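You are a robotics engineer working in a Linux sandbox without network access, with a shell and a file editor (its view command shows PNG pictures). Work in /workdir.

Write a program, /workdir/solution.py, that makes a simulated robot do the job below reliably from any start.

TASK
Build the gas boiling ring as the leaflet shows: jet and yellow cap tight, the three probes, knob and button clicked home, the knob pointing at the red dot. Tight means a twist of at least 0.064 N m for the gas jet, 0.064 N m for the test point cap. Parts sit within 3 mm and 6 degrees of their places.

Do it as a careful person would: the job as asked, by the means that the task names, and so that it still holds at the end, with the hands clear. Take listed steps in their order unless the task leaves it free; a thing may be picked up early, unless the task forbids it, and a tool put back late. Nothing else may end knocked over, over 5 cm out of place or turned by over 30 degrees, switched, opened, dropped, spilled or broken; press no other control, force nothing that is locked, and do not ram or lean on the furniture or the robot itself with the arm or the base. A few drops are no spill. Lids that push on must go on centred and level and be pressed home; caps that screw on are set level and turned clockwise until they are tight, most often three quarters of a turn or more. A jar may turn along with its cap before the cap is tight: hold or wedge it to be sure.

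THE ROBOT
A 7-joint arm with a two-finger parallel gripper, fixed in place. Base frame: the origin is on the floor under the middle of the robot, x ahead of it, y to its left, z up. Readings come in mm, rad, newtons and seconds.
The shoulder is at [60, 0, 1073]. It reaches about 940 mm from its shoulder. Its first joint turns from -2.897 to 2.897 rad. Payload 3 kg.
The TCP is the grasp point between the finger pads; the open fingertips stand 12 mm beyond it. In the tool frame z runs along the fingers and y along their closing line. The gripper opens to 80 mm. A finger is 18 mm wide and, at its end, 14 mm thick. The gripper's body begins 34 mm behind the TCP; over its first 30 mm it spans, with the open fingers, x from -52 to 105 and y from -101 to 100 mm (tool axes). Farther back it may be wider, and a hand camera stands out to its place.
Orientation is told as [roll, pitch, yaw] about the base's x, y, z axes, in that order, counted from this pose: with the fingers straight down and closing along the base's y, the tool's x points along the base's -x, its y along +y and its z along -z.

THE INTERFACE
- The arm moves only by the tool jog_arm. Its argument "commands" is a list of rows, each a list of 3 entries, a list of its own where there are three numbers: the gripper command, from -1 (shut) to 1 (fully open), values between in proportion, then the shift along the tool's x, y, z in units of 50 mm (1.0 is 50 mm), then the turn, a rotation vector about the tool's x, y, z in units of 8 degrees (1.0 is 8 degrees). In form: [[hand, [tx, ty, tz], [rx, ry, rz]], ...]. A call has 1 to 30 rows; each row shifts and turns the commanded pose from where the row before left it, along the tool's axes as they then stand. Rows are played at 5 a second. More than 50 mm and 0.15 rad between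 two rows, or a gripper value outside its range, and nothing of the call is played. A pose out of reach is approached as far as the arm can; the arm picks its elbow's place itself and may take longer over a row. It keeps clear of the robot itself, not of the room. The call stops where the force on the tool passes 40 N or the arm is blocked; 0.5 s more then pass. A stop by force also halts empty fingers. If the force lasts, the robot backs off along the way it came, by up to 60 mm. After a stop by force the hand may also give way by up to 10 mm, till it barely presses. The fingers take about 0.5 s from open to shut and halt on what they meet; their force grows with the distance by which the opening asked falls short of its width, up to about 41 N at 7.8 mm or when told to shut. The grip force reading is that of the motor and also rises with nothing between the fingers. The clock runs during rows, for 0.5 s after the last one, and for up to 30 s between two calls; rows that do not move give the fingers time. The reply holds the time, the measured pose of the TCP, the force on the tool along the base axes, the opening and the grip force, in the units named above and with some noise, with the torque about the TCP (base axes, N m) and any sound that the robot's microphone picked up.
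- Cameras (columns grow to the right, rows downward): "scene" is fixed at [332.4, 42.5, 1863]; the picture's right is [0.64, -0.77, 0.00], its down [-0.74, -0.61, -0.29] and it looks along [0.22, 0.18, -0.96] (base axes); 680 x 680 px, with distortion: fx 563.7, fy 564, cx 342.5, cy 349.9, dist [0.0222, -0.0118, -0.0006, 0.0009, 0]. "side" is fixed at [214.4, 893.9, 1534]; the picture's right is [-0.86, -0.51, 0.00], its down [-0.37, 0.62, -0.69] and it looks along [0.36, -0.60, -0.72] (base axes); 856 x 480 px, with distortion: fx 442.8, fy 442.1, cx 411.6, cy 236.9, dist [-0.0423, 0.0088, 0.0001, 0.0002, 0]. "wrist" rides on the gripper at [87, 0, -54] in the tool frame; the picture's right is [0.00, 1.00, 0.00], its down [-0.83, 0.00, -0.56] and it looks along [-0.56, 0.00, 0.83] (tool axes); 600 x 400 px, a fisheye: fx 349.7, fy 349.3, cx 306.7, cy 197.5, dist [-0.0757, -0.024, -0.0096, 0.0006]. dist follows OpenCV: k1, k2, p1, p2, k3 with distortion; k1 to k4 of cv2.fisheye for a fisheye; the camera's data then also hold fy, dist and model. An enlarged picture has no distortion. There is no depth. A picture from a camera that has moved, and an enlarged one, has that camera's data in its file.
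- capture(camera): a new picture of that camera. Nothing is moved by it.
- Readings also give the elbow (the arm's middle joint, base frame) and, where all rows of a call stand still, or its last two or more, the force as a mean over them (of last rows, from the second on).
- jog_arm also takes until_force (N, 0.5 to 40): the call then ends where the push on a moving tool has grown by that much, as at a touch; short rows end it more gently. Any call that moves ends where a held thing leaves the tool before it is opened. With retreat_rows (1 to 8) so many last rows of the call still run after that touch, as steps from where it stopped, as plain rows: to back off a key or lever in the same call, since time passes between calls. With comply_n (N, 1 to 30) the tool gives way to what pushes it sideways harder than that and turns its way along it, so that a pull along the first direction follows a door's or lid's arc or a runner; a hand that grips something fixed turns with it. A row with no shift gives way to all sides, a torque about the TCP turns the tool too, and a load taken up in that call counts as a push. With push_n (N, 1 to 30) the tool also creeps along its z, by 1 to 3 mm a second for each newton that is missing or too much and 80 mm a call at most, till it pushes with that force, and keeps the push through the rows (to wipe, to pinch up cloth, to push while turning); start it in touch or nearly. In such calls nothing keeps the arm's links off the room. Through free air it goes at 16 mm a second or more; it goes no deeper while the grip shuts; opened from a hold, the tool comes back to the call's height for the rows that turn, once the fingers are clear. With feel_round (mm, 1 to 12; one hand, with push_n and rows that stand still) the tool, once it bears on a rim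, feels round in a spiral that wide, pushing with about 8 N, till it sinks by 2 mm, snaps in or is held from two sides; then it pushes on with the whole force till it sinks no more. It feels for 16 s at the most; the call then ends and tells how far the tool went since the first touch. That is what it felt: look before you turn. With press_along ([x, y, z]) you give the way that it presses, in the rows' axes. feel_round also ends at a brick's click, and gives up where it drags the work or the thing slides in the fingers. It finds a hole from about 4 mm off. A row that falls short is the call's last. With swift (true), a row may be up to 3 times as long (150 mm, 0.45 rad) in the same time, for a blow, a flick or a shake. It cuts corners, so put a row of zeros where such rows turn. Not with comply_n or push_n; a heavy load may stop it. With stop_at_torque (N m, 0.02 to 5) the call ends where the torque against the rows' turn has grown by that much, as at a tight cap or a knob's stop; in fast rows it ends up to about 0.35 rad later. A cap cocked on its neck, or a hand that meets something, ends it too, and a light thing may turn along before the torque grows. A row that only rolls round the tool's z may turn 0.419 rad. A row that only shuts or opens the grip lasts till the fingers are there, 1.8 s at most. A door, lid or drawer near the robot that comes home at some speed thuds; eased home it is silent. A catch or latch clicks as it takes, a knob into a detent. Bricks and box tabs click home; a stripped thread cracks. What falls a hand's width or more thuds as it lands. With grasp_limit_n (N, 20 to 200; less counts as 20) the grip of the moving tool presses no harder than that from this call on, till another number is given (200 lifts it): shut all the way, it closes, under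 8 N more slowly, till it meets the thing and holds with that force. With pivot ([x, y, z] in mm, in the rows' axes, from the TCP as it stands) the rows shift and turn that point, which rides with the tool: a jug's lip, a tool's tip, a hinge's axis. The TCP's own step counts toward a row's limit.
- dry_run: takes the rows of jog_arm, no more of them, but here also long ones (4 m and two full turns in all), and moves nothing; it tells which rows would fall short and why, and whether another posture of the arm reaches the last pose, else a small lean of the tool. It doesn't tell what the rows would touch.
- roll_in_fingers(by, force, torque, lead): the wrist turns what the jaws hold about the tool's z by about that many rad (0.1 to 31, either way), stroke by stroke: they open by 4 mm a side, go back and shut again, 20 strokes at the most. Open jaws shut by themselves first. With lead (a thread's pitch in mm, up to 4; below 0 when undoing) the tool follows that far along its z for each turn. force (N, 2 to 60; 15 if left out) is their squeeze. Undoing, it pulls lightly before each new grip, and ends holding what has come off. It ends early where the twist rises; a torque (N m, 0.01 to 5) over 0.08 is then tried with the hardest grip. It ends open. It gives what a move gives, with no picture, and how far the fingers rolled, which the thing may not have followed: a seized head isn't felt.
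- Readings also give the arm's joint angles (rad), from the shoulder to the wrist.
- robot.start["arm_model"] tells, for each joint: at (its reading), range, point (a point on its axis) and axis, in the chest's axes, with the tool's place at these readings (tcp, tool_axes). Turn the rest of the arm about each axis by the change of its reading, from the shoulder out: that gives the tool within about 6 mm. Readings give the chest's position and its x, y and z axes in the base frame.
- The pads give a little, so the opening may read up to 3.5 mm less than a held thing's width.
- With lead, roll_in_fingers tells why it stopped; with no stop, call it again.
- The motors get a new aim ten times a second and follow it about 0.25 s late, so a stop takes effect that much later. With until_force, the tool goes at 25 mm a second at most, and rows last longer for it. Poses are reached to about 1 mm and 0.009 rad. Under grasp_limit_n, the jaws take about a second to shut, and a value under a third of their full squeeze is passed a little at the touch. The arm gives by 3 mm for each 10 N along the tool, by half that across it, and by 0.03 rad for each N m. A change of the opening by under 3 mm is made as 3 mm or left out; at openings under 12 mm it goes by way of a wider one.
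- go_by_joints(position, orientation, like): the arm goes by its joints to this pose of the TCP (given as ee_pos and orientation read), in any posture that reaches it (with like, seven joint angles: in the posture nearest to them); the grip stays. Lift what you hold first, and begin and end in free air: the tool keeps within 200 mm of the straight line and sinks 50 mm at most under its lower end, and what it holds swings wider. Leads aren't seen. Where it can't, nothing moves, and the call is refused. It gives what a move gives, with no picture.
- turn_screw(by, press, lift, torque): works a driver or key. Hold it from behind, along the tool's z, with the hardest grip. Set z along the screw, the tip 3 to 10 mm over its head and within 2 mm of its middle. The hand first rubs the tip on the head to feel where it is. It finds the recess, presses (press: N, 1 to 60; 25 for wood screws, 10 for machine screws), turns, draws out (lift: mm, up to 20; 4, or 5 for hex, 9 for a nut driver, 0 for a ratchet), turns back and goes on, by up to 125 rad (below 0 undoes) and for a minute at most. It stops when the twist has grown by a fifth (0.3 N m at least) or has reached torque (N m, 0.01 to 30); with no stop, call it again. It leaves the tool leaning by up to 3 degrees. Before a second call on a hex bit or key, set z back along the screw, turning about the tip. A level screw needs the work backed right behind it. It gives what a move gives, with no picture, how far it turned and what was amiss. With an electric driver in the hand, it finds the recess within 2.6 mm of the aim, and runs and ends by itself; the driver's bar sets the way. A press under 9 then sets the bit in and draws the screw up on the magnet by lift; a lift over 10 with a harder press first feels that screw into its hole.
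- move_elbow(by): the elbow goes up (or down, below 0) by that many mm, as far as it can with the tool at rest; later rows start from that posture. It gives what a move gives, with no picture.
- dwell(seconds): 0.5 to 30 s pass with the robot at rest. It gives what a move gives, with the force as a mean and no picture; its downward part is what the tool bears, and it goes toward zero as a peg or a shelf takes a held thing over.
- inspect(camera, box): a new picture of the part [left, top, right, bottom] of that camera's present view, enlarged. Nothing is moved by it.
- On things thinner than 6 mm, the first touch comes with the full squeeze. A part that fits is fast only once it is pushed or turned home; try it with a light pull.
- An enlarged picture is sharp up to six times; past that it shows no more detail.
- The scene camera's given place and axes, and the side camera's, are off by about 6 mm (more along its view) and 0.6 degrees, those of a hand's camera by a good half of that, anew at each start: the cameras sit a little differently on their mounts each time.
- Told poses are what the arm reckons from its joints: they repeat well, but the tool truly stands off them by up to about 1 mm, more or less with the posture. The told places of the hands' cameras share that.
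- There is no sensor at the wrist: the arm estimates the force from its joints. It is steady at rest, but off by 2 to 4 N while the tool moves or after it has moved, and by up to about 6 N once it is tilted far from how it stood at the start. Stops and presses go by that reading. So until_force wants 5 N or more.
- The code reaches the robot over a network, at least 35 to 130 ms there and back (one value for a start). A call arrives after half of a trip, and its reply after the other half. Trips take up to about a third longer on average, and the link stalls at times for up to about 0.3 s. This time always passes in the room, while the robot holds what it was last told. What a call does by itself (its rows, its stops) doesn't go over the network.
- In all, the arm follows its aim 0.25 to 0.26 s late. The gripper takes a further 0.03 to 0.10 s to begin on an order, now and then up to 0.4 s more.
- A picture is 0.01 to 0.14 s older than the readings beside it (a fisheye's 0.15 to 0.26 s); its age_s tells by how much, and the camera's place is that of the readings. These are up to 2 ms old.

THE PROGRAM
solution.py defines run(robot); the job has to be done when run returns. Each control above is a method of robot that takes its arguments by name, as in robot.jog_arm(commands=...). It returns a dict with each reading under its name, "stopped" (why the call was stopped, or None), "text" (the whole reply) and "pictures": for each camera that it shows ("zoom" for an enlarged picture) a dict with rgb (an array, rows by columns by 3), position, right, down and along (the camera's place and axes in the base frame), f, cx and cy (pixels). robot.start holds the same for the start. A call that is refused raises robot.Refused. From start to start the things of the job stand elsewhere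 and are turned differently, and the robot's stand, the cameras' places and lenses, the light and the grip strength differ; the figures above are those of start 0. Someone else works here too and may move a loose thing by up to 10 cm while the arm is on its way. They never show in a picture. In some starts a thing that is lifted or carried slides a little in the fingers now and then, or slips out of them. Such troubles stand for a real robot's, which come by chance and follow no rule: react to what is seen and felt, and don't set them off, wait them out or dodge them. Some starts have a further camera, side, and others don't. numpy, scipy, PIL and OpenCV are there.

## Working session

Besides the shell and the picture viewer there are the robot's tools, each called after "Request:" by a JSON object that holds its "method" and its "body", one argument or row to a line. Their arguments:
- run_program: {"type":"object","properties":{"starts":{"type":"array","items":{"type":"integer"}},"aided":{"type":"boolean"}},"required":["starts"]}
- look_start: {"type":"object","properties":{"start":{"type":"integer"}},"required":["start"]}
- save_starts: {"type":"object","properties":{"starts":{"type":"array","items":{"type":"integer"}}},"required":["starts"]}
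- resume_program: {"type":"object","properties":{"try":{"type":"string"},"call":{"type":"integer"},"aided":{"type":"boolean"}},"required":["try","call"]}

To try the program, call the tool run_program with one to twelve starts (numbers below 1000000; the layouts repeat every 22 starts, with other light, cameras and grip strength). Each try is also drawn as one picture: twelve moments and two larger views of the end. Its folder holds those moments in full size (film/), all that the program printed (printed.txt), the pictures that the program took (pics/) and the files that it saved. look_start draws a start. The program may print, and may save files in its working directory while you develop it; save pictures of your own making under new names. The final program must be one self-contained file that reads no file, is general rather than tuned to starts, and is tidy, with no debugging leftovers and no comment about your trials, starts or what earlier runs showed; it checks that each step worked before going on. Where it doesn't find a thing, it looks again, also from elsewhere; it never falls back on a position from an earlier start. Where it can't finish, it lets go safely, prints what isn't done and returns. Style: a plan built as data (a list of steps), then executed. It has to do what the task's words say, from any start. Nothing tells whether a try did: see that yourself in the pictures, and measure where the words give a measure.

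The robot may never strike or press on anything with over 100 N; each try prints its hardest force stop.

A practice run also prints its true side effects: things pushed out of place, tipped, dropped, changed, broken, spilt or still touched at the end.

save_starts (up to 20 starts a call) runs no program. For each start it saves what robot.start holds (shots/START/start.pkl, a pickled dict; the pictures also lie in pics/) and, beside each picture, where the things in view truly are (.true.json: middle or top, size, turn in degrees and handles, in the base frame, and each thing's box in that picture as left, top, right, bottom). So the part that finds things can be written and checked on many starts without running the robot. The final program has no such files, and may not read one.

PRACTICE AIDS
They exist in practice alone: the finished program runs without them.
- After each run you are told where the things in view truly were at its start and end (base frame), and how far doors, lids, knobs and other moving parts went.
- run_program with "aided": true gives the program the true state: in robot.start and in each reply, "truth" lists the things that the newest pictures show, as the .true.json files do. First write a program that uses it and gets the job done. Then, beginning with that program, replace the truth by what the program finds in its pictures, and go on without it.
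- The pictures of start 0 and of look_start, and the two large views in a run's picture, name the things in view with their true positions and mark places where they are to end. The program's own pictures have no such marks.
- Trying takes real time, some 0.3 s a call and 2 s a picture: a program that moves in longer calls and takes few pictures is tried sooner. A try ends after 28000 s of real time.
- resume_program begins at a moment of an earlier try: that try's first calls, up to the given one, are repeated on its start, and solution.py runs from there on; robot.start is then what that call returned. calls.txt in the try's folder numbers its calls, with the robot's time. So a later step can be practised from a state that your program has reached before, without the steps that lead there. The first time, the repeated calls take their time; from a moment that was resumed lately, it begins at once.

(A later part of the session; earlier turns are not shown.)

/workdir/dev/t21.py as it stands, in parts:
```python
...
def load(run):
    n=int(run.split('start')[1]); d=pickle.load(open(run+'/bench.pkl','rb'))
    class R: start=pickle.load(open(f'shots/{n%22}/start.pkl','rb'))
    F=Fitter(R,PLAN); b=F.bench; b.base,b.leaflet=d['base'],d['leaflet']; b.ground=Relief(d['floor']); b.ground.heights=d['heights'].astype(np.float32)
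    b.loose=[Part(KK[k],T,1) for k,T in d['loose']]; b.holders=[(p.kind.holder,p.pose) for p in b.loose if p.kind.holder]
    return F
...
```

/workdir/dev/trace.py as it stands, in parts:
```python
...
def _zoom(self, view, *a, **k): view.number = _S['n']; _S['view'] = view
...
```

Request:
{"method": "run_program", "body": {
  "starts": [134,135,136,137,138]
}}

```text
start 134: the program ran to its end; ended at 1111 s after 545 calls; force stops 1, the hardest at 40 N; side effects: none; picture: runs/073_start134/film.png
truly, at the start (base frame, mm): gas boiling ring middle [565.0, -299.0, 788.0], turned -135.0 degrees; spill ring middle [806.0, -90.0, 757.0], turned -141.0 degrees; burner body middle [780.0, 157.0, 766.0], turned -64.0 degrees; flame ring middle [711.0, 29.0, 757.0], turned -141.0 degrees; burner cap middle [605.0, -61.0, 753.0], turned -91.0 degrees; pan rest middle [492.0, -511.0, 787.0], turned -43.0 degrees; pan rest middle [451.0, -555.0, 787.0], turned -43.0 degrees; pan rest middle [410.0, -599.0, 787.0], turned -43.0 degrees; pan rest middle [369.0, -643.0, 787.0], turned -43.0 degrees; knob bezel middle [124.0, -467.0, 744.0], turned 137.0 degrees; gas jet middle [296.0, -701.0, 747.0], turned -97.0 degrees; igniter middle [379.0, -488.0, 774.0], turned -133.0 degrees; thermocouple middle [341.0, -528.0, 776.0], turned -133.0 degrees; pilot burner middle [416.0, -447.0, 773.0], turned -133.0 degrees; gas knob middle [253.0, -450.0, 762.0], turned 141.0 degrees; spark button middle [268.0, -520.0, 756.0], turned -147.0 degrees
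truly, at the end (base frame, mm): gas boiling ring middle [564.0, -298.0, 788.0], turned -135.0 degrees; spill ring middle [574.0, -308.0, 819.0], turned -176.0 degrees; burner body middle [574.0, -309.0, 832.0], turned -146.0 degrees; flame ring middle [574.0, -309.0, 856.0], turned -136.0 degrees; burner cap middle [575.0, -309.0, 868.0], turned -100.0 degrees; pan rest middle [573.0, -387.0, 849.0], turned -90.0 degrees; pan rest middle [652.0, -309.0, 849.0], turned 0.0 degrees; pan rest middle [575.0, -231.0, 849.0], turned 90.0 degrees; pan rest middle [497.0, -309.0, 849.0], turned 180.0 degrees; knob bezel middle [477.0, -211.0, 814.0], turned 122.0 degrees; gas jet middle [574.0, -309.0, 832.0], turned 103.0 degrees; igniter middle [605.0, -278.0, 837.0], turned 144.0 degrees; thermocouple middle [543.0, -278.0, 838.0], turned -80.0 degrees; pilot burner middle [543.0, -340.0, 835.0], turned -31.0 degrees; gas knob middle [478.0, -212.0, 833.0], turned -136.0 degrees; spark button middle [421.0, -268.0, 822.0], turned -49.0 degrees
The boiling ring is built.

start 135: the program ran to its end; ended at 1076 s after 516 calls; force stops 0; side effects: none; picture: runs/073_start135/film.png
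truly, at the start (base frame, mm): gas boiling ring middle [548.0, 181.0, 788.0], turned -93.0 degrees; spill ring middle [613.0, 466.0, 757.0], turned 118.0 degrees; burner body middle [467.0, 709.0, 762.0], turned -117.0 degrees; flame ring middle [394.0, 525.0, 757.0], turned -33.0 degrees; burner cap middle [378.0, 359.0, 752.0], turned 111.0 degrees; pan rest middle [622.0, -6.0, 787.0], turned 1.0 degrees; pan rest middle [623.0, -66.0, 787.0], turned 1.0 degrees; pan rest middle [623.0, -126.0, 787.0], turned 1.0 degrees; pan rest middle [624.0, -186.0, 787.0], turned 1.0 degrees; knob bezel middle [443.0, -14.0, 752.0], turned -89.0 degrees; gas jet middle [525.0, -287.0, 747.0], turned 62.0 degrees; igniter middle [524.0, -67.0, 774.0], turned -89.0 degrees; thermocouple middle [525.0, -122.0, 776.0], turned -89.0 degrees; pilot burner middle [523.0, -12.0, 773.0], turned -89.0 degrees; gas knob middle [379.0, -56.0, 762.0], turned -171.0 degrees; spark button middle [482.0, -117.0, 756.0], turned 136.0 degrees
truly, at the end (base frame, mm): gas boiling ring middle [548.0, 181.0, 788.0], turned -93.0 degrees; spill ring middle [564.0, 182.0, 819.0], turned 152.0 degrees; burner body middle [564.0, 181.0, 832.0], turned -132.0 degrees; flame ring middle [563.0, 182.0, 856.0], turned -131.0 degrees; burner cap middle [564.0, 181.0, 868.0], turned 106.0 degrees; pan rest middle [615.0, 123.0, 849.0], turned -48.0 degrees; pan rest middle [620.0, 233.0, 849.0], turned 42.0 degrees; pan rest middle [511.0, 238.0, 849.0], turned 132.0 degrees; pan rest middle [506.0, 129.0, 849.0], turned -138.0 degrees; knob bezel middle [426.0, 187.0, 814.0], turned -158.0 degrees; gas jet middle [563.0, 181.0, 832.0], turned -169.0 degrees; igniter middle [565.0, 225.0, 837.0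], turned 177.0 degrees; thermocouple middle [519.0, 183.0, 838.0], turned -27.0 degrees; pilot burner middle [561.0, 137.0, 835.0], turned 4.0 degrees; gas knob middle [426.0, 187.0, 833.0], turned -93.0 degrees; spark button middle [423.0, 107.0, 822.0], turned 130.0 degrees
The boiling ring is built.

start 136: the program ran to its end; ended at 1051 s after 530 calls; force stops 0; side effects: none; picture: runs/073_start136/film.png
truly, at the start (base frame, mm): gas boiling ring middle [611.0, 148.0, 788.0], turned 94.0 degrees; spill ring middle [628.0, 448.0, 757.0], turned -97.0 degrees; burner body middle [524.0, 609.0, 766.0], turned 6.0 degrees; flame ring middle [439.0, 477.0, 757.0], turned 92.0 degrees; burner cap middle [463.0, 396.0, 756.0], turned -96.0 degrees; pan rest middle [682.0, -69.0, 787.0], turned -4.0 degrees; pan rest middle [678.0, -129.0, 787.0], turned -4.0 degrees; pan rest middle [673.0, -189.0, 787.0], turned -4.0 degrees; pan rest middle [669.0, -249.0, 787.0], turned -4.0 degrees; knob bezel middle [532.0, -348.0, 744.0], turned -127.0 degrees; gas jet middle [571.0, -236.0, 758.0], turned -94.0 degrees; igniter middle [580.0, -122.0, 774.0], turned -94.0 degrees; thermocouple middle [575.0, -176.0, 776.0], turned -94.0 degrees; pilot burner middle [584.0, -67.0, 773.0], turned -94.0 degrees; gas knob middle [468.0, -170.0, 762.0], turned -163.0 degrees; spark button middle [536.0, -218.0, 756.0], turned 145.0 degrees
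truly, at the end (base frame, mm): gas boiling ring middle [611.0, 148.0, 788.0], turned 94.0 degrees; spill ring middle [596.0, 147.0, 819.0], turned -90.0 degrees; burner body middle [597.0, 146.0, 832.0], turned -14.0 degrees; flame ring middle [597.0, 146.0, 856.0], turned 39.0 degrees; burner cap middle [597.0, 146.0, 868.0], turned -122.0 degrees; pan rest middle [538.0, 198.0, 849.0], turned 139.0 degrees; pan rest middle [545.0, 89.0, 849.0], turned -131.0 degrees; pan rest middle [655.0, 96.0, 849.0], turned -41.0 degrees; pan rest middle [647.0, 205.0, 849.0], turned 49.0 degrees; knob bezel middle [733.0, 156.0, 814.0], turned -87.0 degrees; gas jet middle [596.0, 147.0, 832.0], turned -10.0 degrees; igniter middle [599.0, 103.0, 837.0], turned -42.0 degrees; thermocouple middle [640.0, 150.0, 838.0], turned -36.0 degrees; pilot burner middle [593.0, 191.0, 835.0], turned 26.0 degrees; gas knob middle [733.0, 156.0, 833.0], turned 94.0 degrees; spark button middle [728.0, 236.0, 822.0], turned -152.0 degrees
knob bezel: the arm was stopped: stopped in row 13: the held thing left the tool; the commanded pose is now the measured one
The boiling ring is built.

start 137: the program ran to its end; ended at 1460 s after 647 calls; force stops 0; side effects: none; picture: runs/073_start137/film.png
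truly, at the start (base frame, mm): gas boiling ring middle [567.0, 293.0, 788.0], turned -93.0 degrees; spill ring middle [596.0, 628.0, 757.0], turned 76.0 degrees; burner body middle [376.0, 668.0, 767.0], turned -178.0 degrees; flame ring middle [436.0, 564.0, 757.0], turned 85.0 degrees; burner cap middle [378.0, 478.0, 752.0], turned -65.0 degrees; pan rest middle [638.0, 75.0, 787.0], turned 0.0 degrees; pan rest middle [638.0, 15.0, 787.0], turned 0.0 degrees; pan rest middle [638.0, -45.0, 787.0], turned 0.0 degrees; pan rest middle [638.0, -105.0, 787.0], turned 0.0 degrees; knob bezel middle [467.0, -181.0, 744.0], turned 8.0 degrees; gas jet middle [645.0, -191.0, 747.0], turned -37.0 degrees; igniter middle [540.0, 15.0, 774.0], turned -90.0 degrees; thermocouple middle [540.0, -40.0, 776.0], turned -90.0 degrees; pilot burner middle [540.0, 70.0, 773.0], turned -90.0 degrees; gas knob middle [384.0, -44.0, 761.0], turned -67.0 degrees; spark button middle [485.0, -65.0, 756.0], turned -90.0 degrees
truly, at the end (base frame, mm): gas boiling ring middle [566.0, 292.0, 788.0], turned -93.0 degrees; spill ring middle [581.0, 292.0, 819.0], turned -58.0 degrees; burner body middle [580.0, 292.0, 832.0], turned 58.0 degrees; flame ring middle [580.0, 292.0, 856.0], turned 84.0 degrees; burner cap middle [580.0, 292.0, 868.0], turned 158.0 degrees; pan rest middle [529.0, 349.0, 849.0], turned 132.0 degrees; pan rest middle [523.0, 240.0, 849.0], turned -138.0 degrees; pan rest middle [633.0, 234.0, 849.0], turned -48.0 degrees; pan rest middle [639.0, 343.0, 849.0], turned 42.0 degrees; knob bezel middle [444.0, 299.0, 814.0], turned -80.0 degrees; gas jet middle [581.0, 292.0, 832.0], turned 43.0 degrees; igniter middle [583.0, 336.0, 837.0], turned -72.0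 degrees; thermocouple middle [537.0, 294.0, 838.0], turned 25.0 degrees; pilot burner middle [578.0, 248.0, 835.0], turned 3.0 degrees; gas knob middle [444.0, 299.0, 833.0], turned -93.0 degrees; spark button middle [440.0, 219.0, 822.0], turned -45.0 degrees
gas jet: the arm was stopped: stopped in row 7: the held thing left the tool; the commanded pose is now the measured one
The boiling ring is built.

start 138: the program ran to its end; ended at 1207 s after 556 calls; force stops 1, the hardest at 40 N; side effects: none; picture: runs/073_start138/film.png
truly, at the start (base frame, mm): gas boiling ring middle [578.0, 347.0, 788.0], turned -86.0 degrees; spill ring middle [605.0, 603.0, 757.0], turned -82.0 degrees; burner body middle [376.0, 649.0, 762.0], turned 80.0 degrees; flame ring middle [453.0, 643.0, 757.0], turned -94.0 degrees; burner cap middle [409.0, 535.0, 756.0], turned 110.0 degrees; pan rest middle [650.0, 115.0, 787.0], turned -9.0 degrees; pan rest middle [640.0, 56.0, 787.0], turned -9.0 degrees; pan rest middle [631.0, -3.0, 787.0], turned -9.0 degrees; pan rest middle [621.0, -62.0, 787.0], turned -9.0 degrees; knob bezel middle [442.0, 119.0, 752.0], turned 66.0 degrees; gas jet middle [520.0, -148.0, 747.0], turned -115.0 degrees; igniter middle [543.0, 72.0, 774.0], turned -99.0 degrees; thermocouple middle [534.0, 17.0, 776.0], turned -99.0 degrees; pilot burner middle [552.0, 126.0, 773.0], turned -99.0 degrees; gas knob middle [379.0, 43.0, 760.0], turned -120.0 degrees; spark button middle [476.0, 1.0, 756.0], turned -99.0 degrees
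truly, at the end (base frame, mm): gas boiling ring middle [578.0, 347.0, 788.0], turned -86.0 degrees; spill ring middle [593.0, 350.0, 819.0], turned 158.0 degrees; burner body middle [593.0, 348.0, 832.0], turned 137.0 degrees; flame ring middle [593.0, 347.0, 856.0], turned -72.0 degrees; burner cap middle [593.0, 347.0, 868.0], turned 101.0 degrees; pan rest middle [651.0, 297.0, 849.0], turned -41.0 degrees; pan rest middle [644.0, 407.0, 849.0], turned 49.0 degrees; pan rest middle [534.0, 399.0, 849.0], turned 139.0 degrees; pan rest middle [542.0, 289.0, 849.0], turned -131.0 degrees; knob bezel middle [456.0, 339.0, 814.0], turned 9.0 degrees; gas jet middle [593.0, 348.0, 832.0], turned 42.0 degrees; igniter middle [590.0, 392.0, 837.0], turned -178.0 degrees; thermocouple middle [549.0, 345.0, 838.0], turned 159.0 degrees; pilot burner middle [596.0, 304.0, 835.0], turned -103.0 degrees; gas knob middle [456.0, 338.0, 833.0], turned -87.0 degrees; spark button middle [462.0, 259.0, 822.0], turned 8.0 degrees
pilot burner: the arm was stopped: stopped in row 5: the held thing left the tool; the commanded pose is now the measured one
The boiling ring is built.
```

```bash
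cd /workdir; cmp solution.py runs/073_start138/solution.py && cmp solution.py runs/072_start129/solution.py && echo same; ls runs/073_start138/film; ls runs/073_start138/pics | tail -4; python - <<'E'
import cv2,glob,numpy as np
ims=[]
for n in range(129,139):
    d=glob.glob(f'runs/07[23]_start{n}')[0]
    f=sorted(glob.glob(d+'/pics/*.png')+glob.glob(d+'/pics/*.jpg'))[-1]
    im=cv2.imread(f); im=cv2.resize(im,(480,round(480*im.shape[0]/im.shape[1])))
    im=cv2.copyMakeBorder(im,0,max(0,480-im.shape[0]),0,0,0)[:480]
    cv2.putText(im,str(n),(8,28),0,0.9,(0,0,255),2); ims.append(im); print(f)
ims+= [np.zeros_like(ims[0])]*2
cv2.imwrite('v/end10.png',np.vstack([np.hstack(ims[i:i+4]) for i in (0,4,8)]))
E
```

```text
same
00_0s.png
01_30s.png
02_59s.png
03_112s.png
04_178s.png
05_297s.png
06_418s.png
07_520s.png
08_645s.png
09_795s.png
10_986s.png
11_1207s.png
593_zoom.json
593_zoom.png
595_zoom.json
595_zoom.png
runs/072_start129/pics/634_zoom.png
runs/072_start130/pics/609_zoom.png
runs/072_start131/pics/604_zoom.png
runs/072_start132/pics/595_zoom.png
runs/072_start133/pics/628_zoom.png
runs/073_start134/pics/586_zoom.png
runs/073_start135/pics/553_zoom.png
runs/073_start136/pics/570_zoom.png
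runs/073_start137/pics/690_zoom.png
runs/073_start138/pics/595_zoom.png
```

View /workdir/v/end10.png

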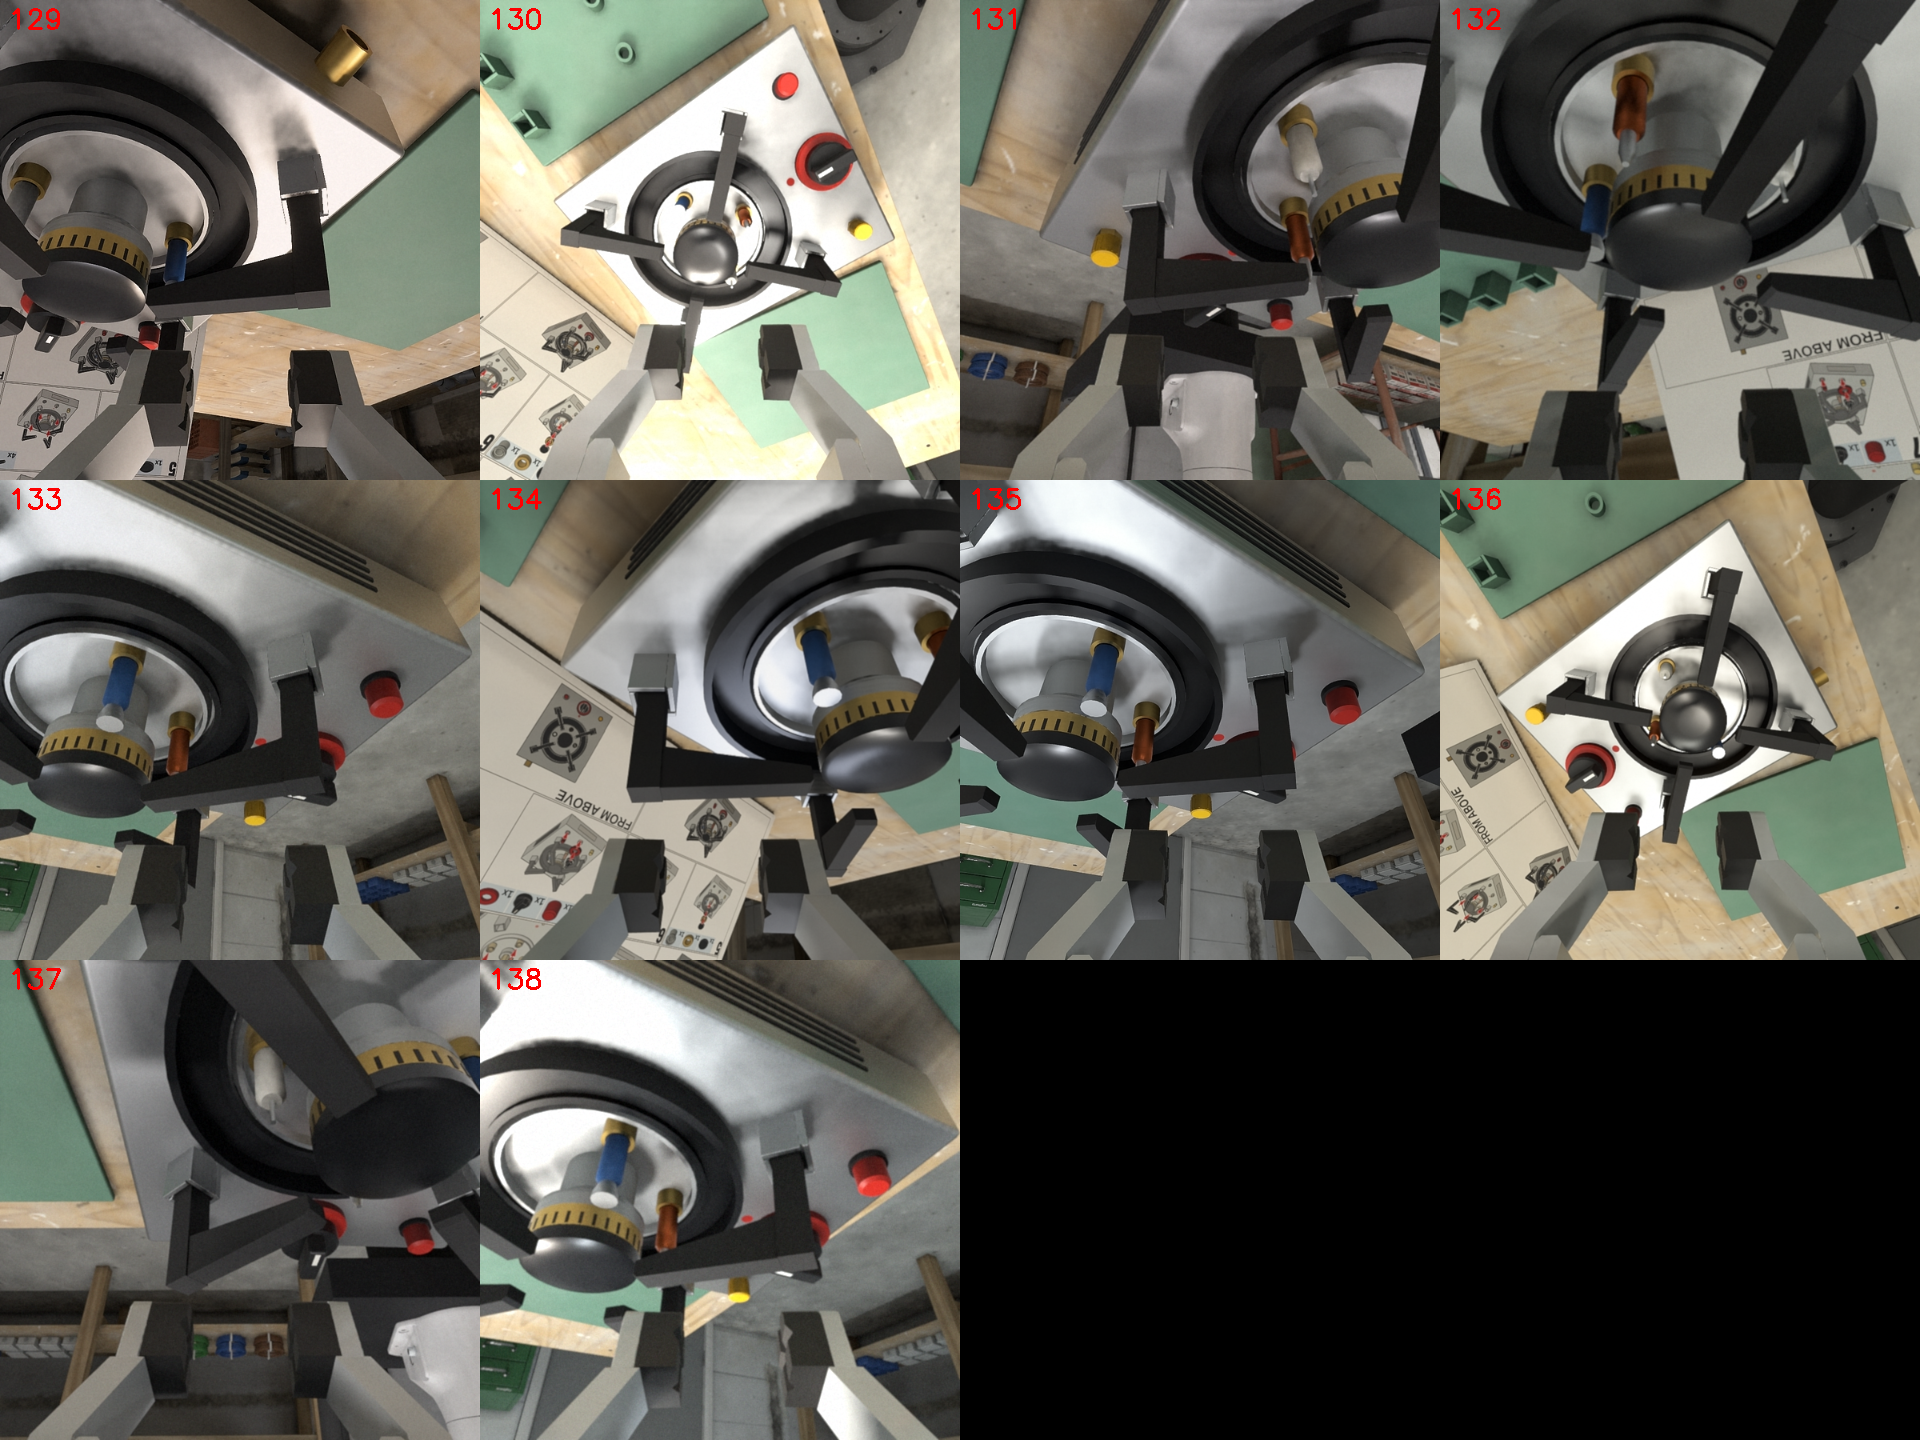

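View /workdir/runs/073_start137/film.png

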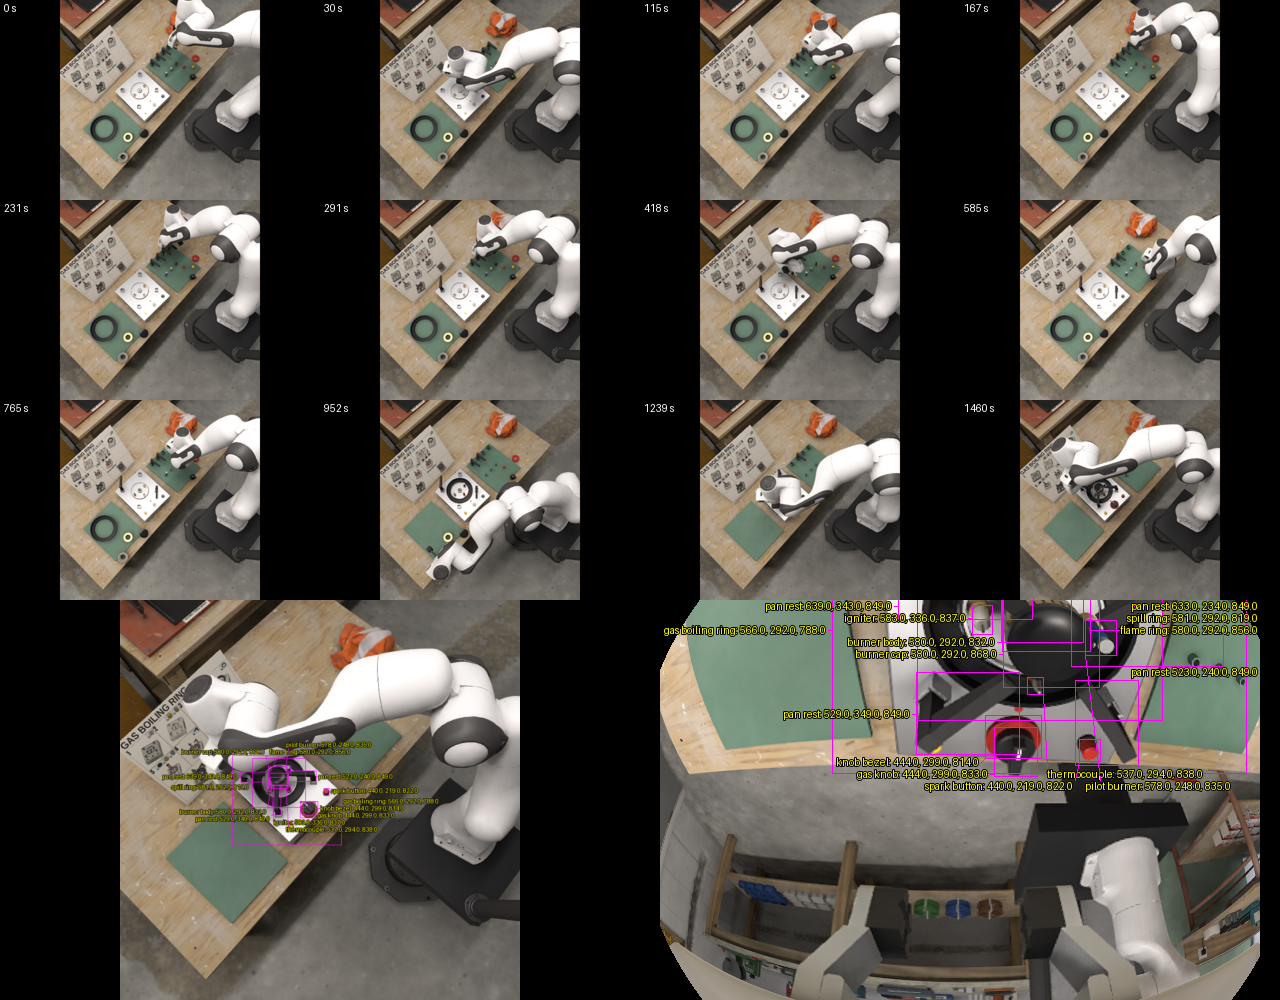

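```bash
cd /workdir; python - <<'E'
import cv2,glob,json,numpy as np
rows=[]
for n in (129,132,134,137):
    d=glob.glob(f'runs/07[23]_start{n}')[0]
    fs=sorted(glob.glob(d+'/pics/*_zoom.png'))[-6:]
    f=max(fs,key=lambda f: json.load(open(f[:-3]+'json'))['position'][2])
    im=cv2.resize(cv2.imread(f),(640,640)); cv2.putText(im,f'{n} {f[-12:-9]}',(8,28),0,0.9,(0,0,255),2); rows.append(im); print(f)
cv2.imwrite('v/end4.png',np.vstack([np.hstack(rows[:2]),np.hstack(rows[2:])]))
E
grep -n "open(\|pickle\|LOG\|start [0-9]" solution.py; sed -n 1,25p solution.py
```

```text
runs/072_start129/pics/632_zoom.png
runs/072_start132/pics/591_zoom.png
runs/073_start134/pics/584_zoom.png
runs/073_start137/pics/687_zoom.png
1385:def in_the_open(view, kind, T, ground):
1397:    return (0.3 + in_the_open(view, kind, T, ground)) * (1 - spill) ** 2
1430:                found.append(Part(kind, T, scores[0] * in_the_open(view, kind, T, ground)))
"""Builds the gas boiling ring as its leaflet shows."""
import contextlib
import functools
import itertools
from dataclasses import dataclass

import cv2
import numpy as np
from scipy import ndimage
from scipy.spatial.transform import Rotation

# ---------------------------------------------------------------- poses (4 x 4, mm)

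X, Y, Z = np.eye(3)


def unit(v):
    v = np.asarray(v, float)
    return v / (np.linalg.norm(v, axis=-1, keepdims=True) + 1e-12)


def pose(place=(0, 0, 0), turn=(0, 0, 0)):
    """A pose from a place and a rotation vector or matrix."""
    T = np.eye(4)
    turn = np.asarray(turn, float)
```

View /workdir/v/end4.png

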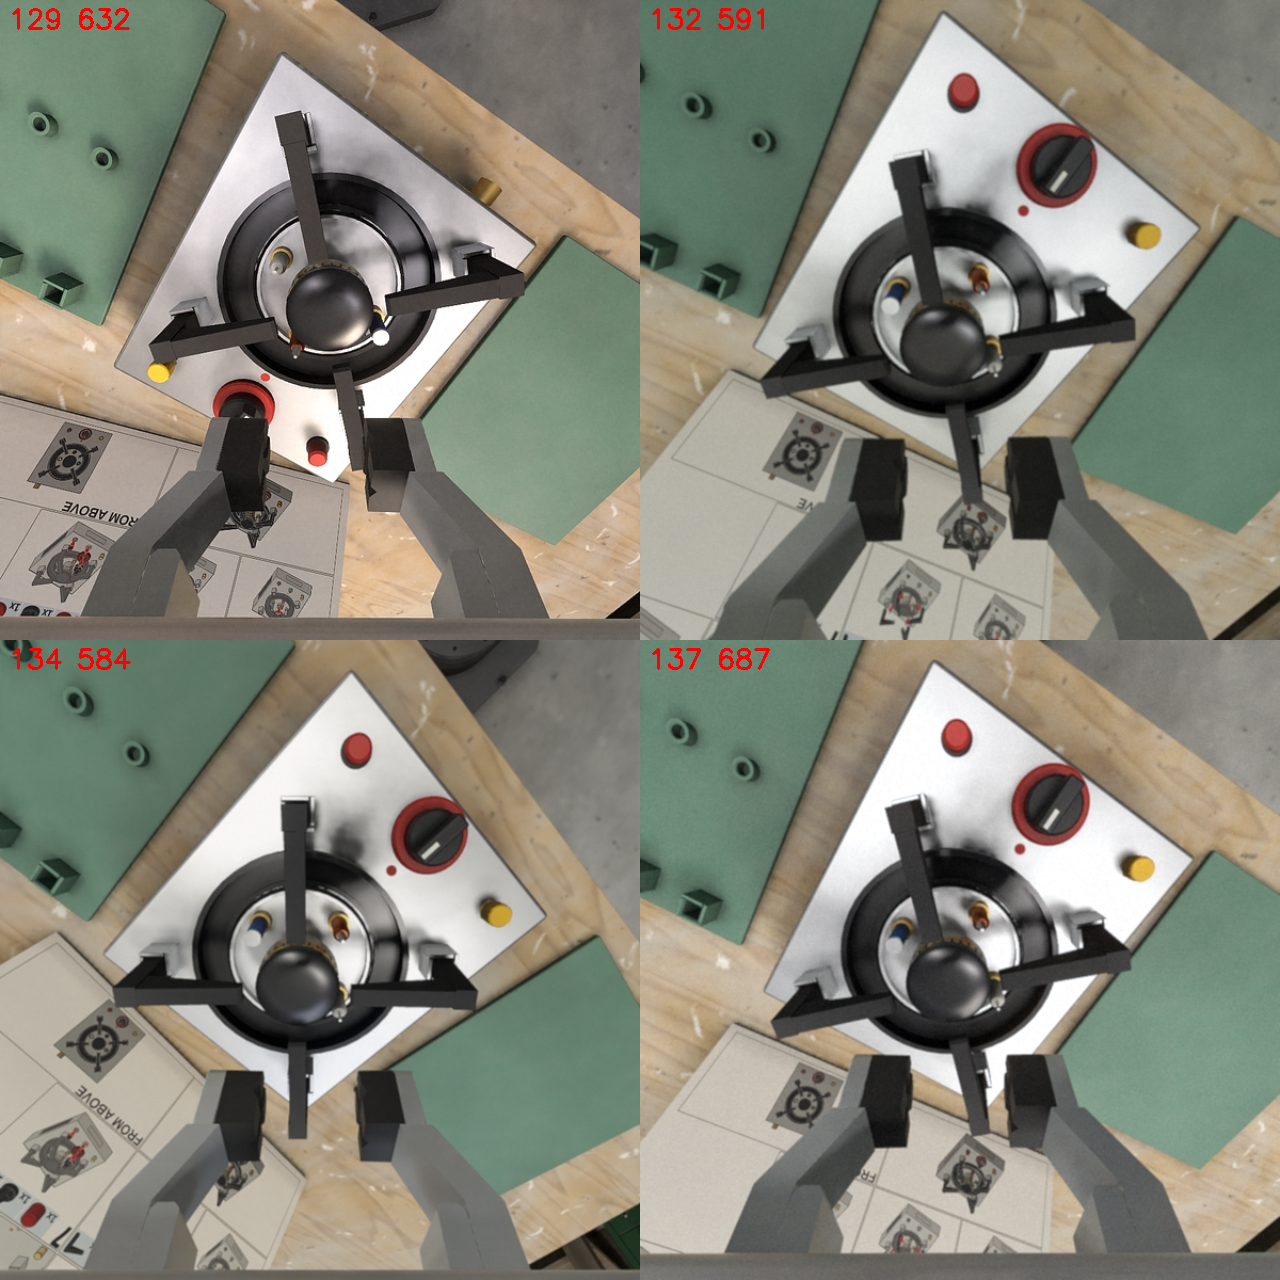

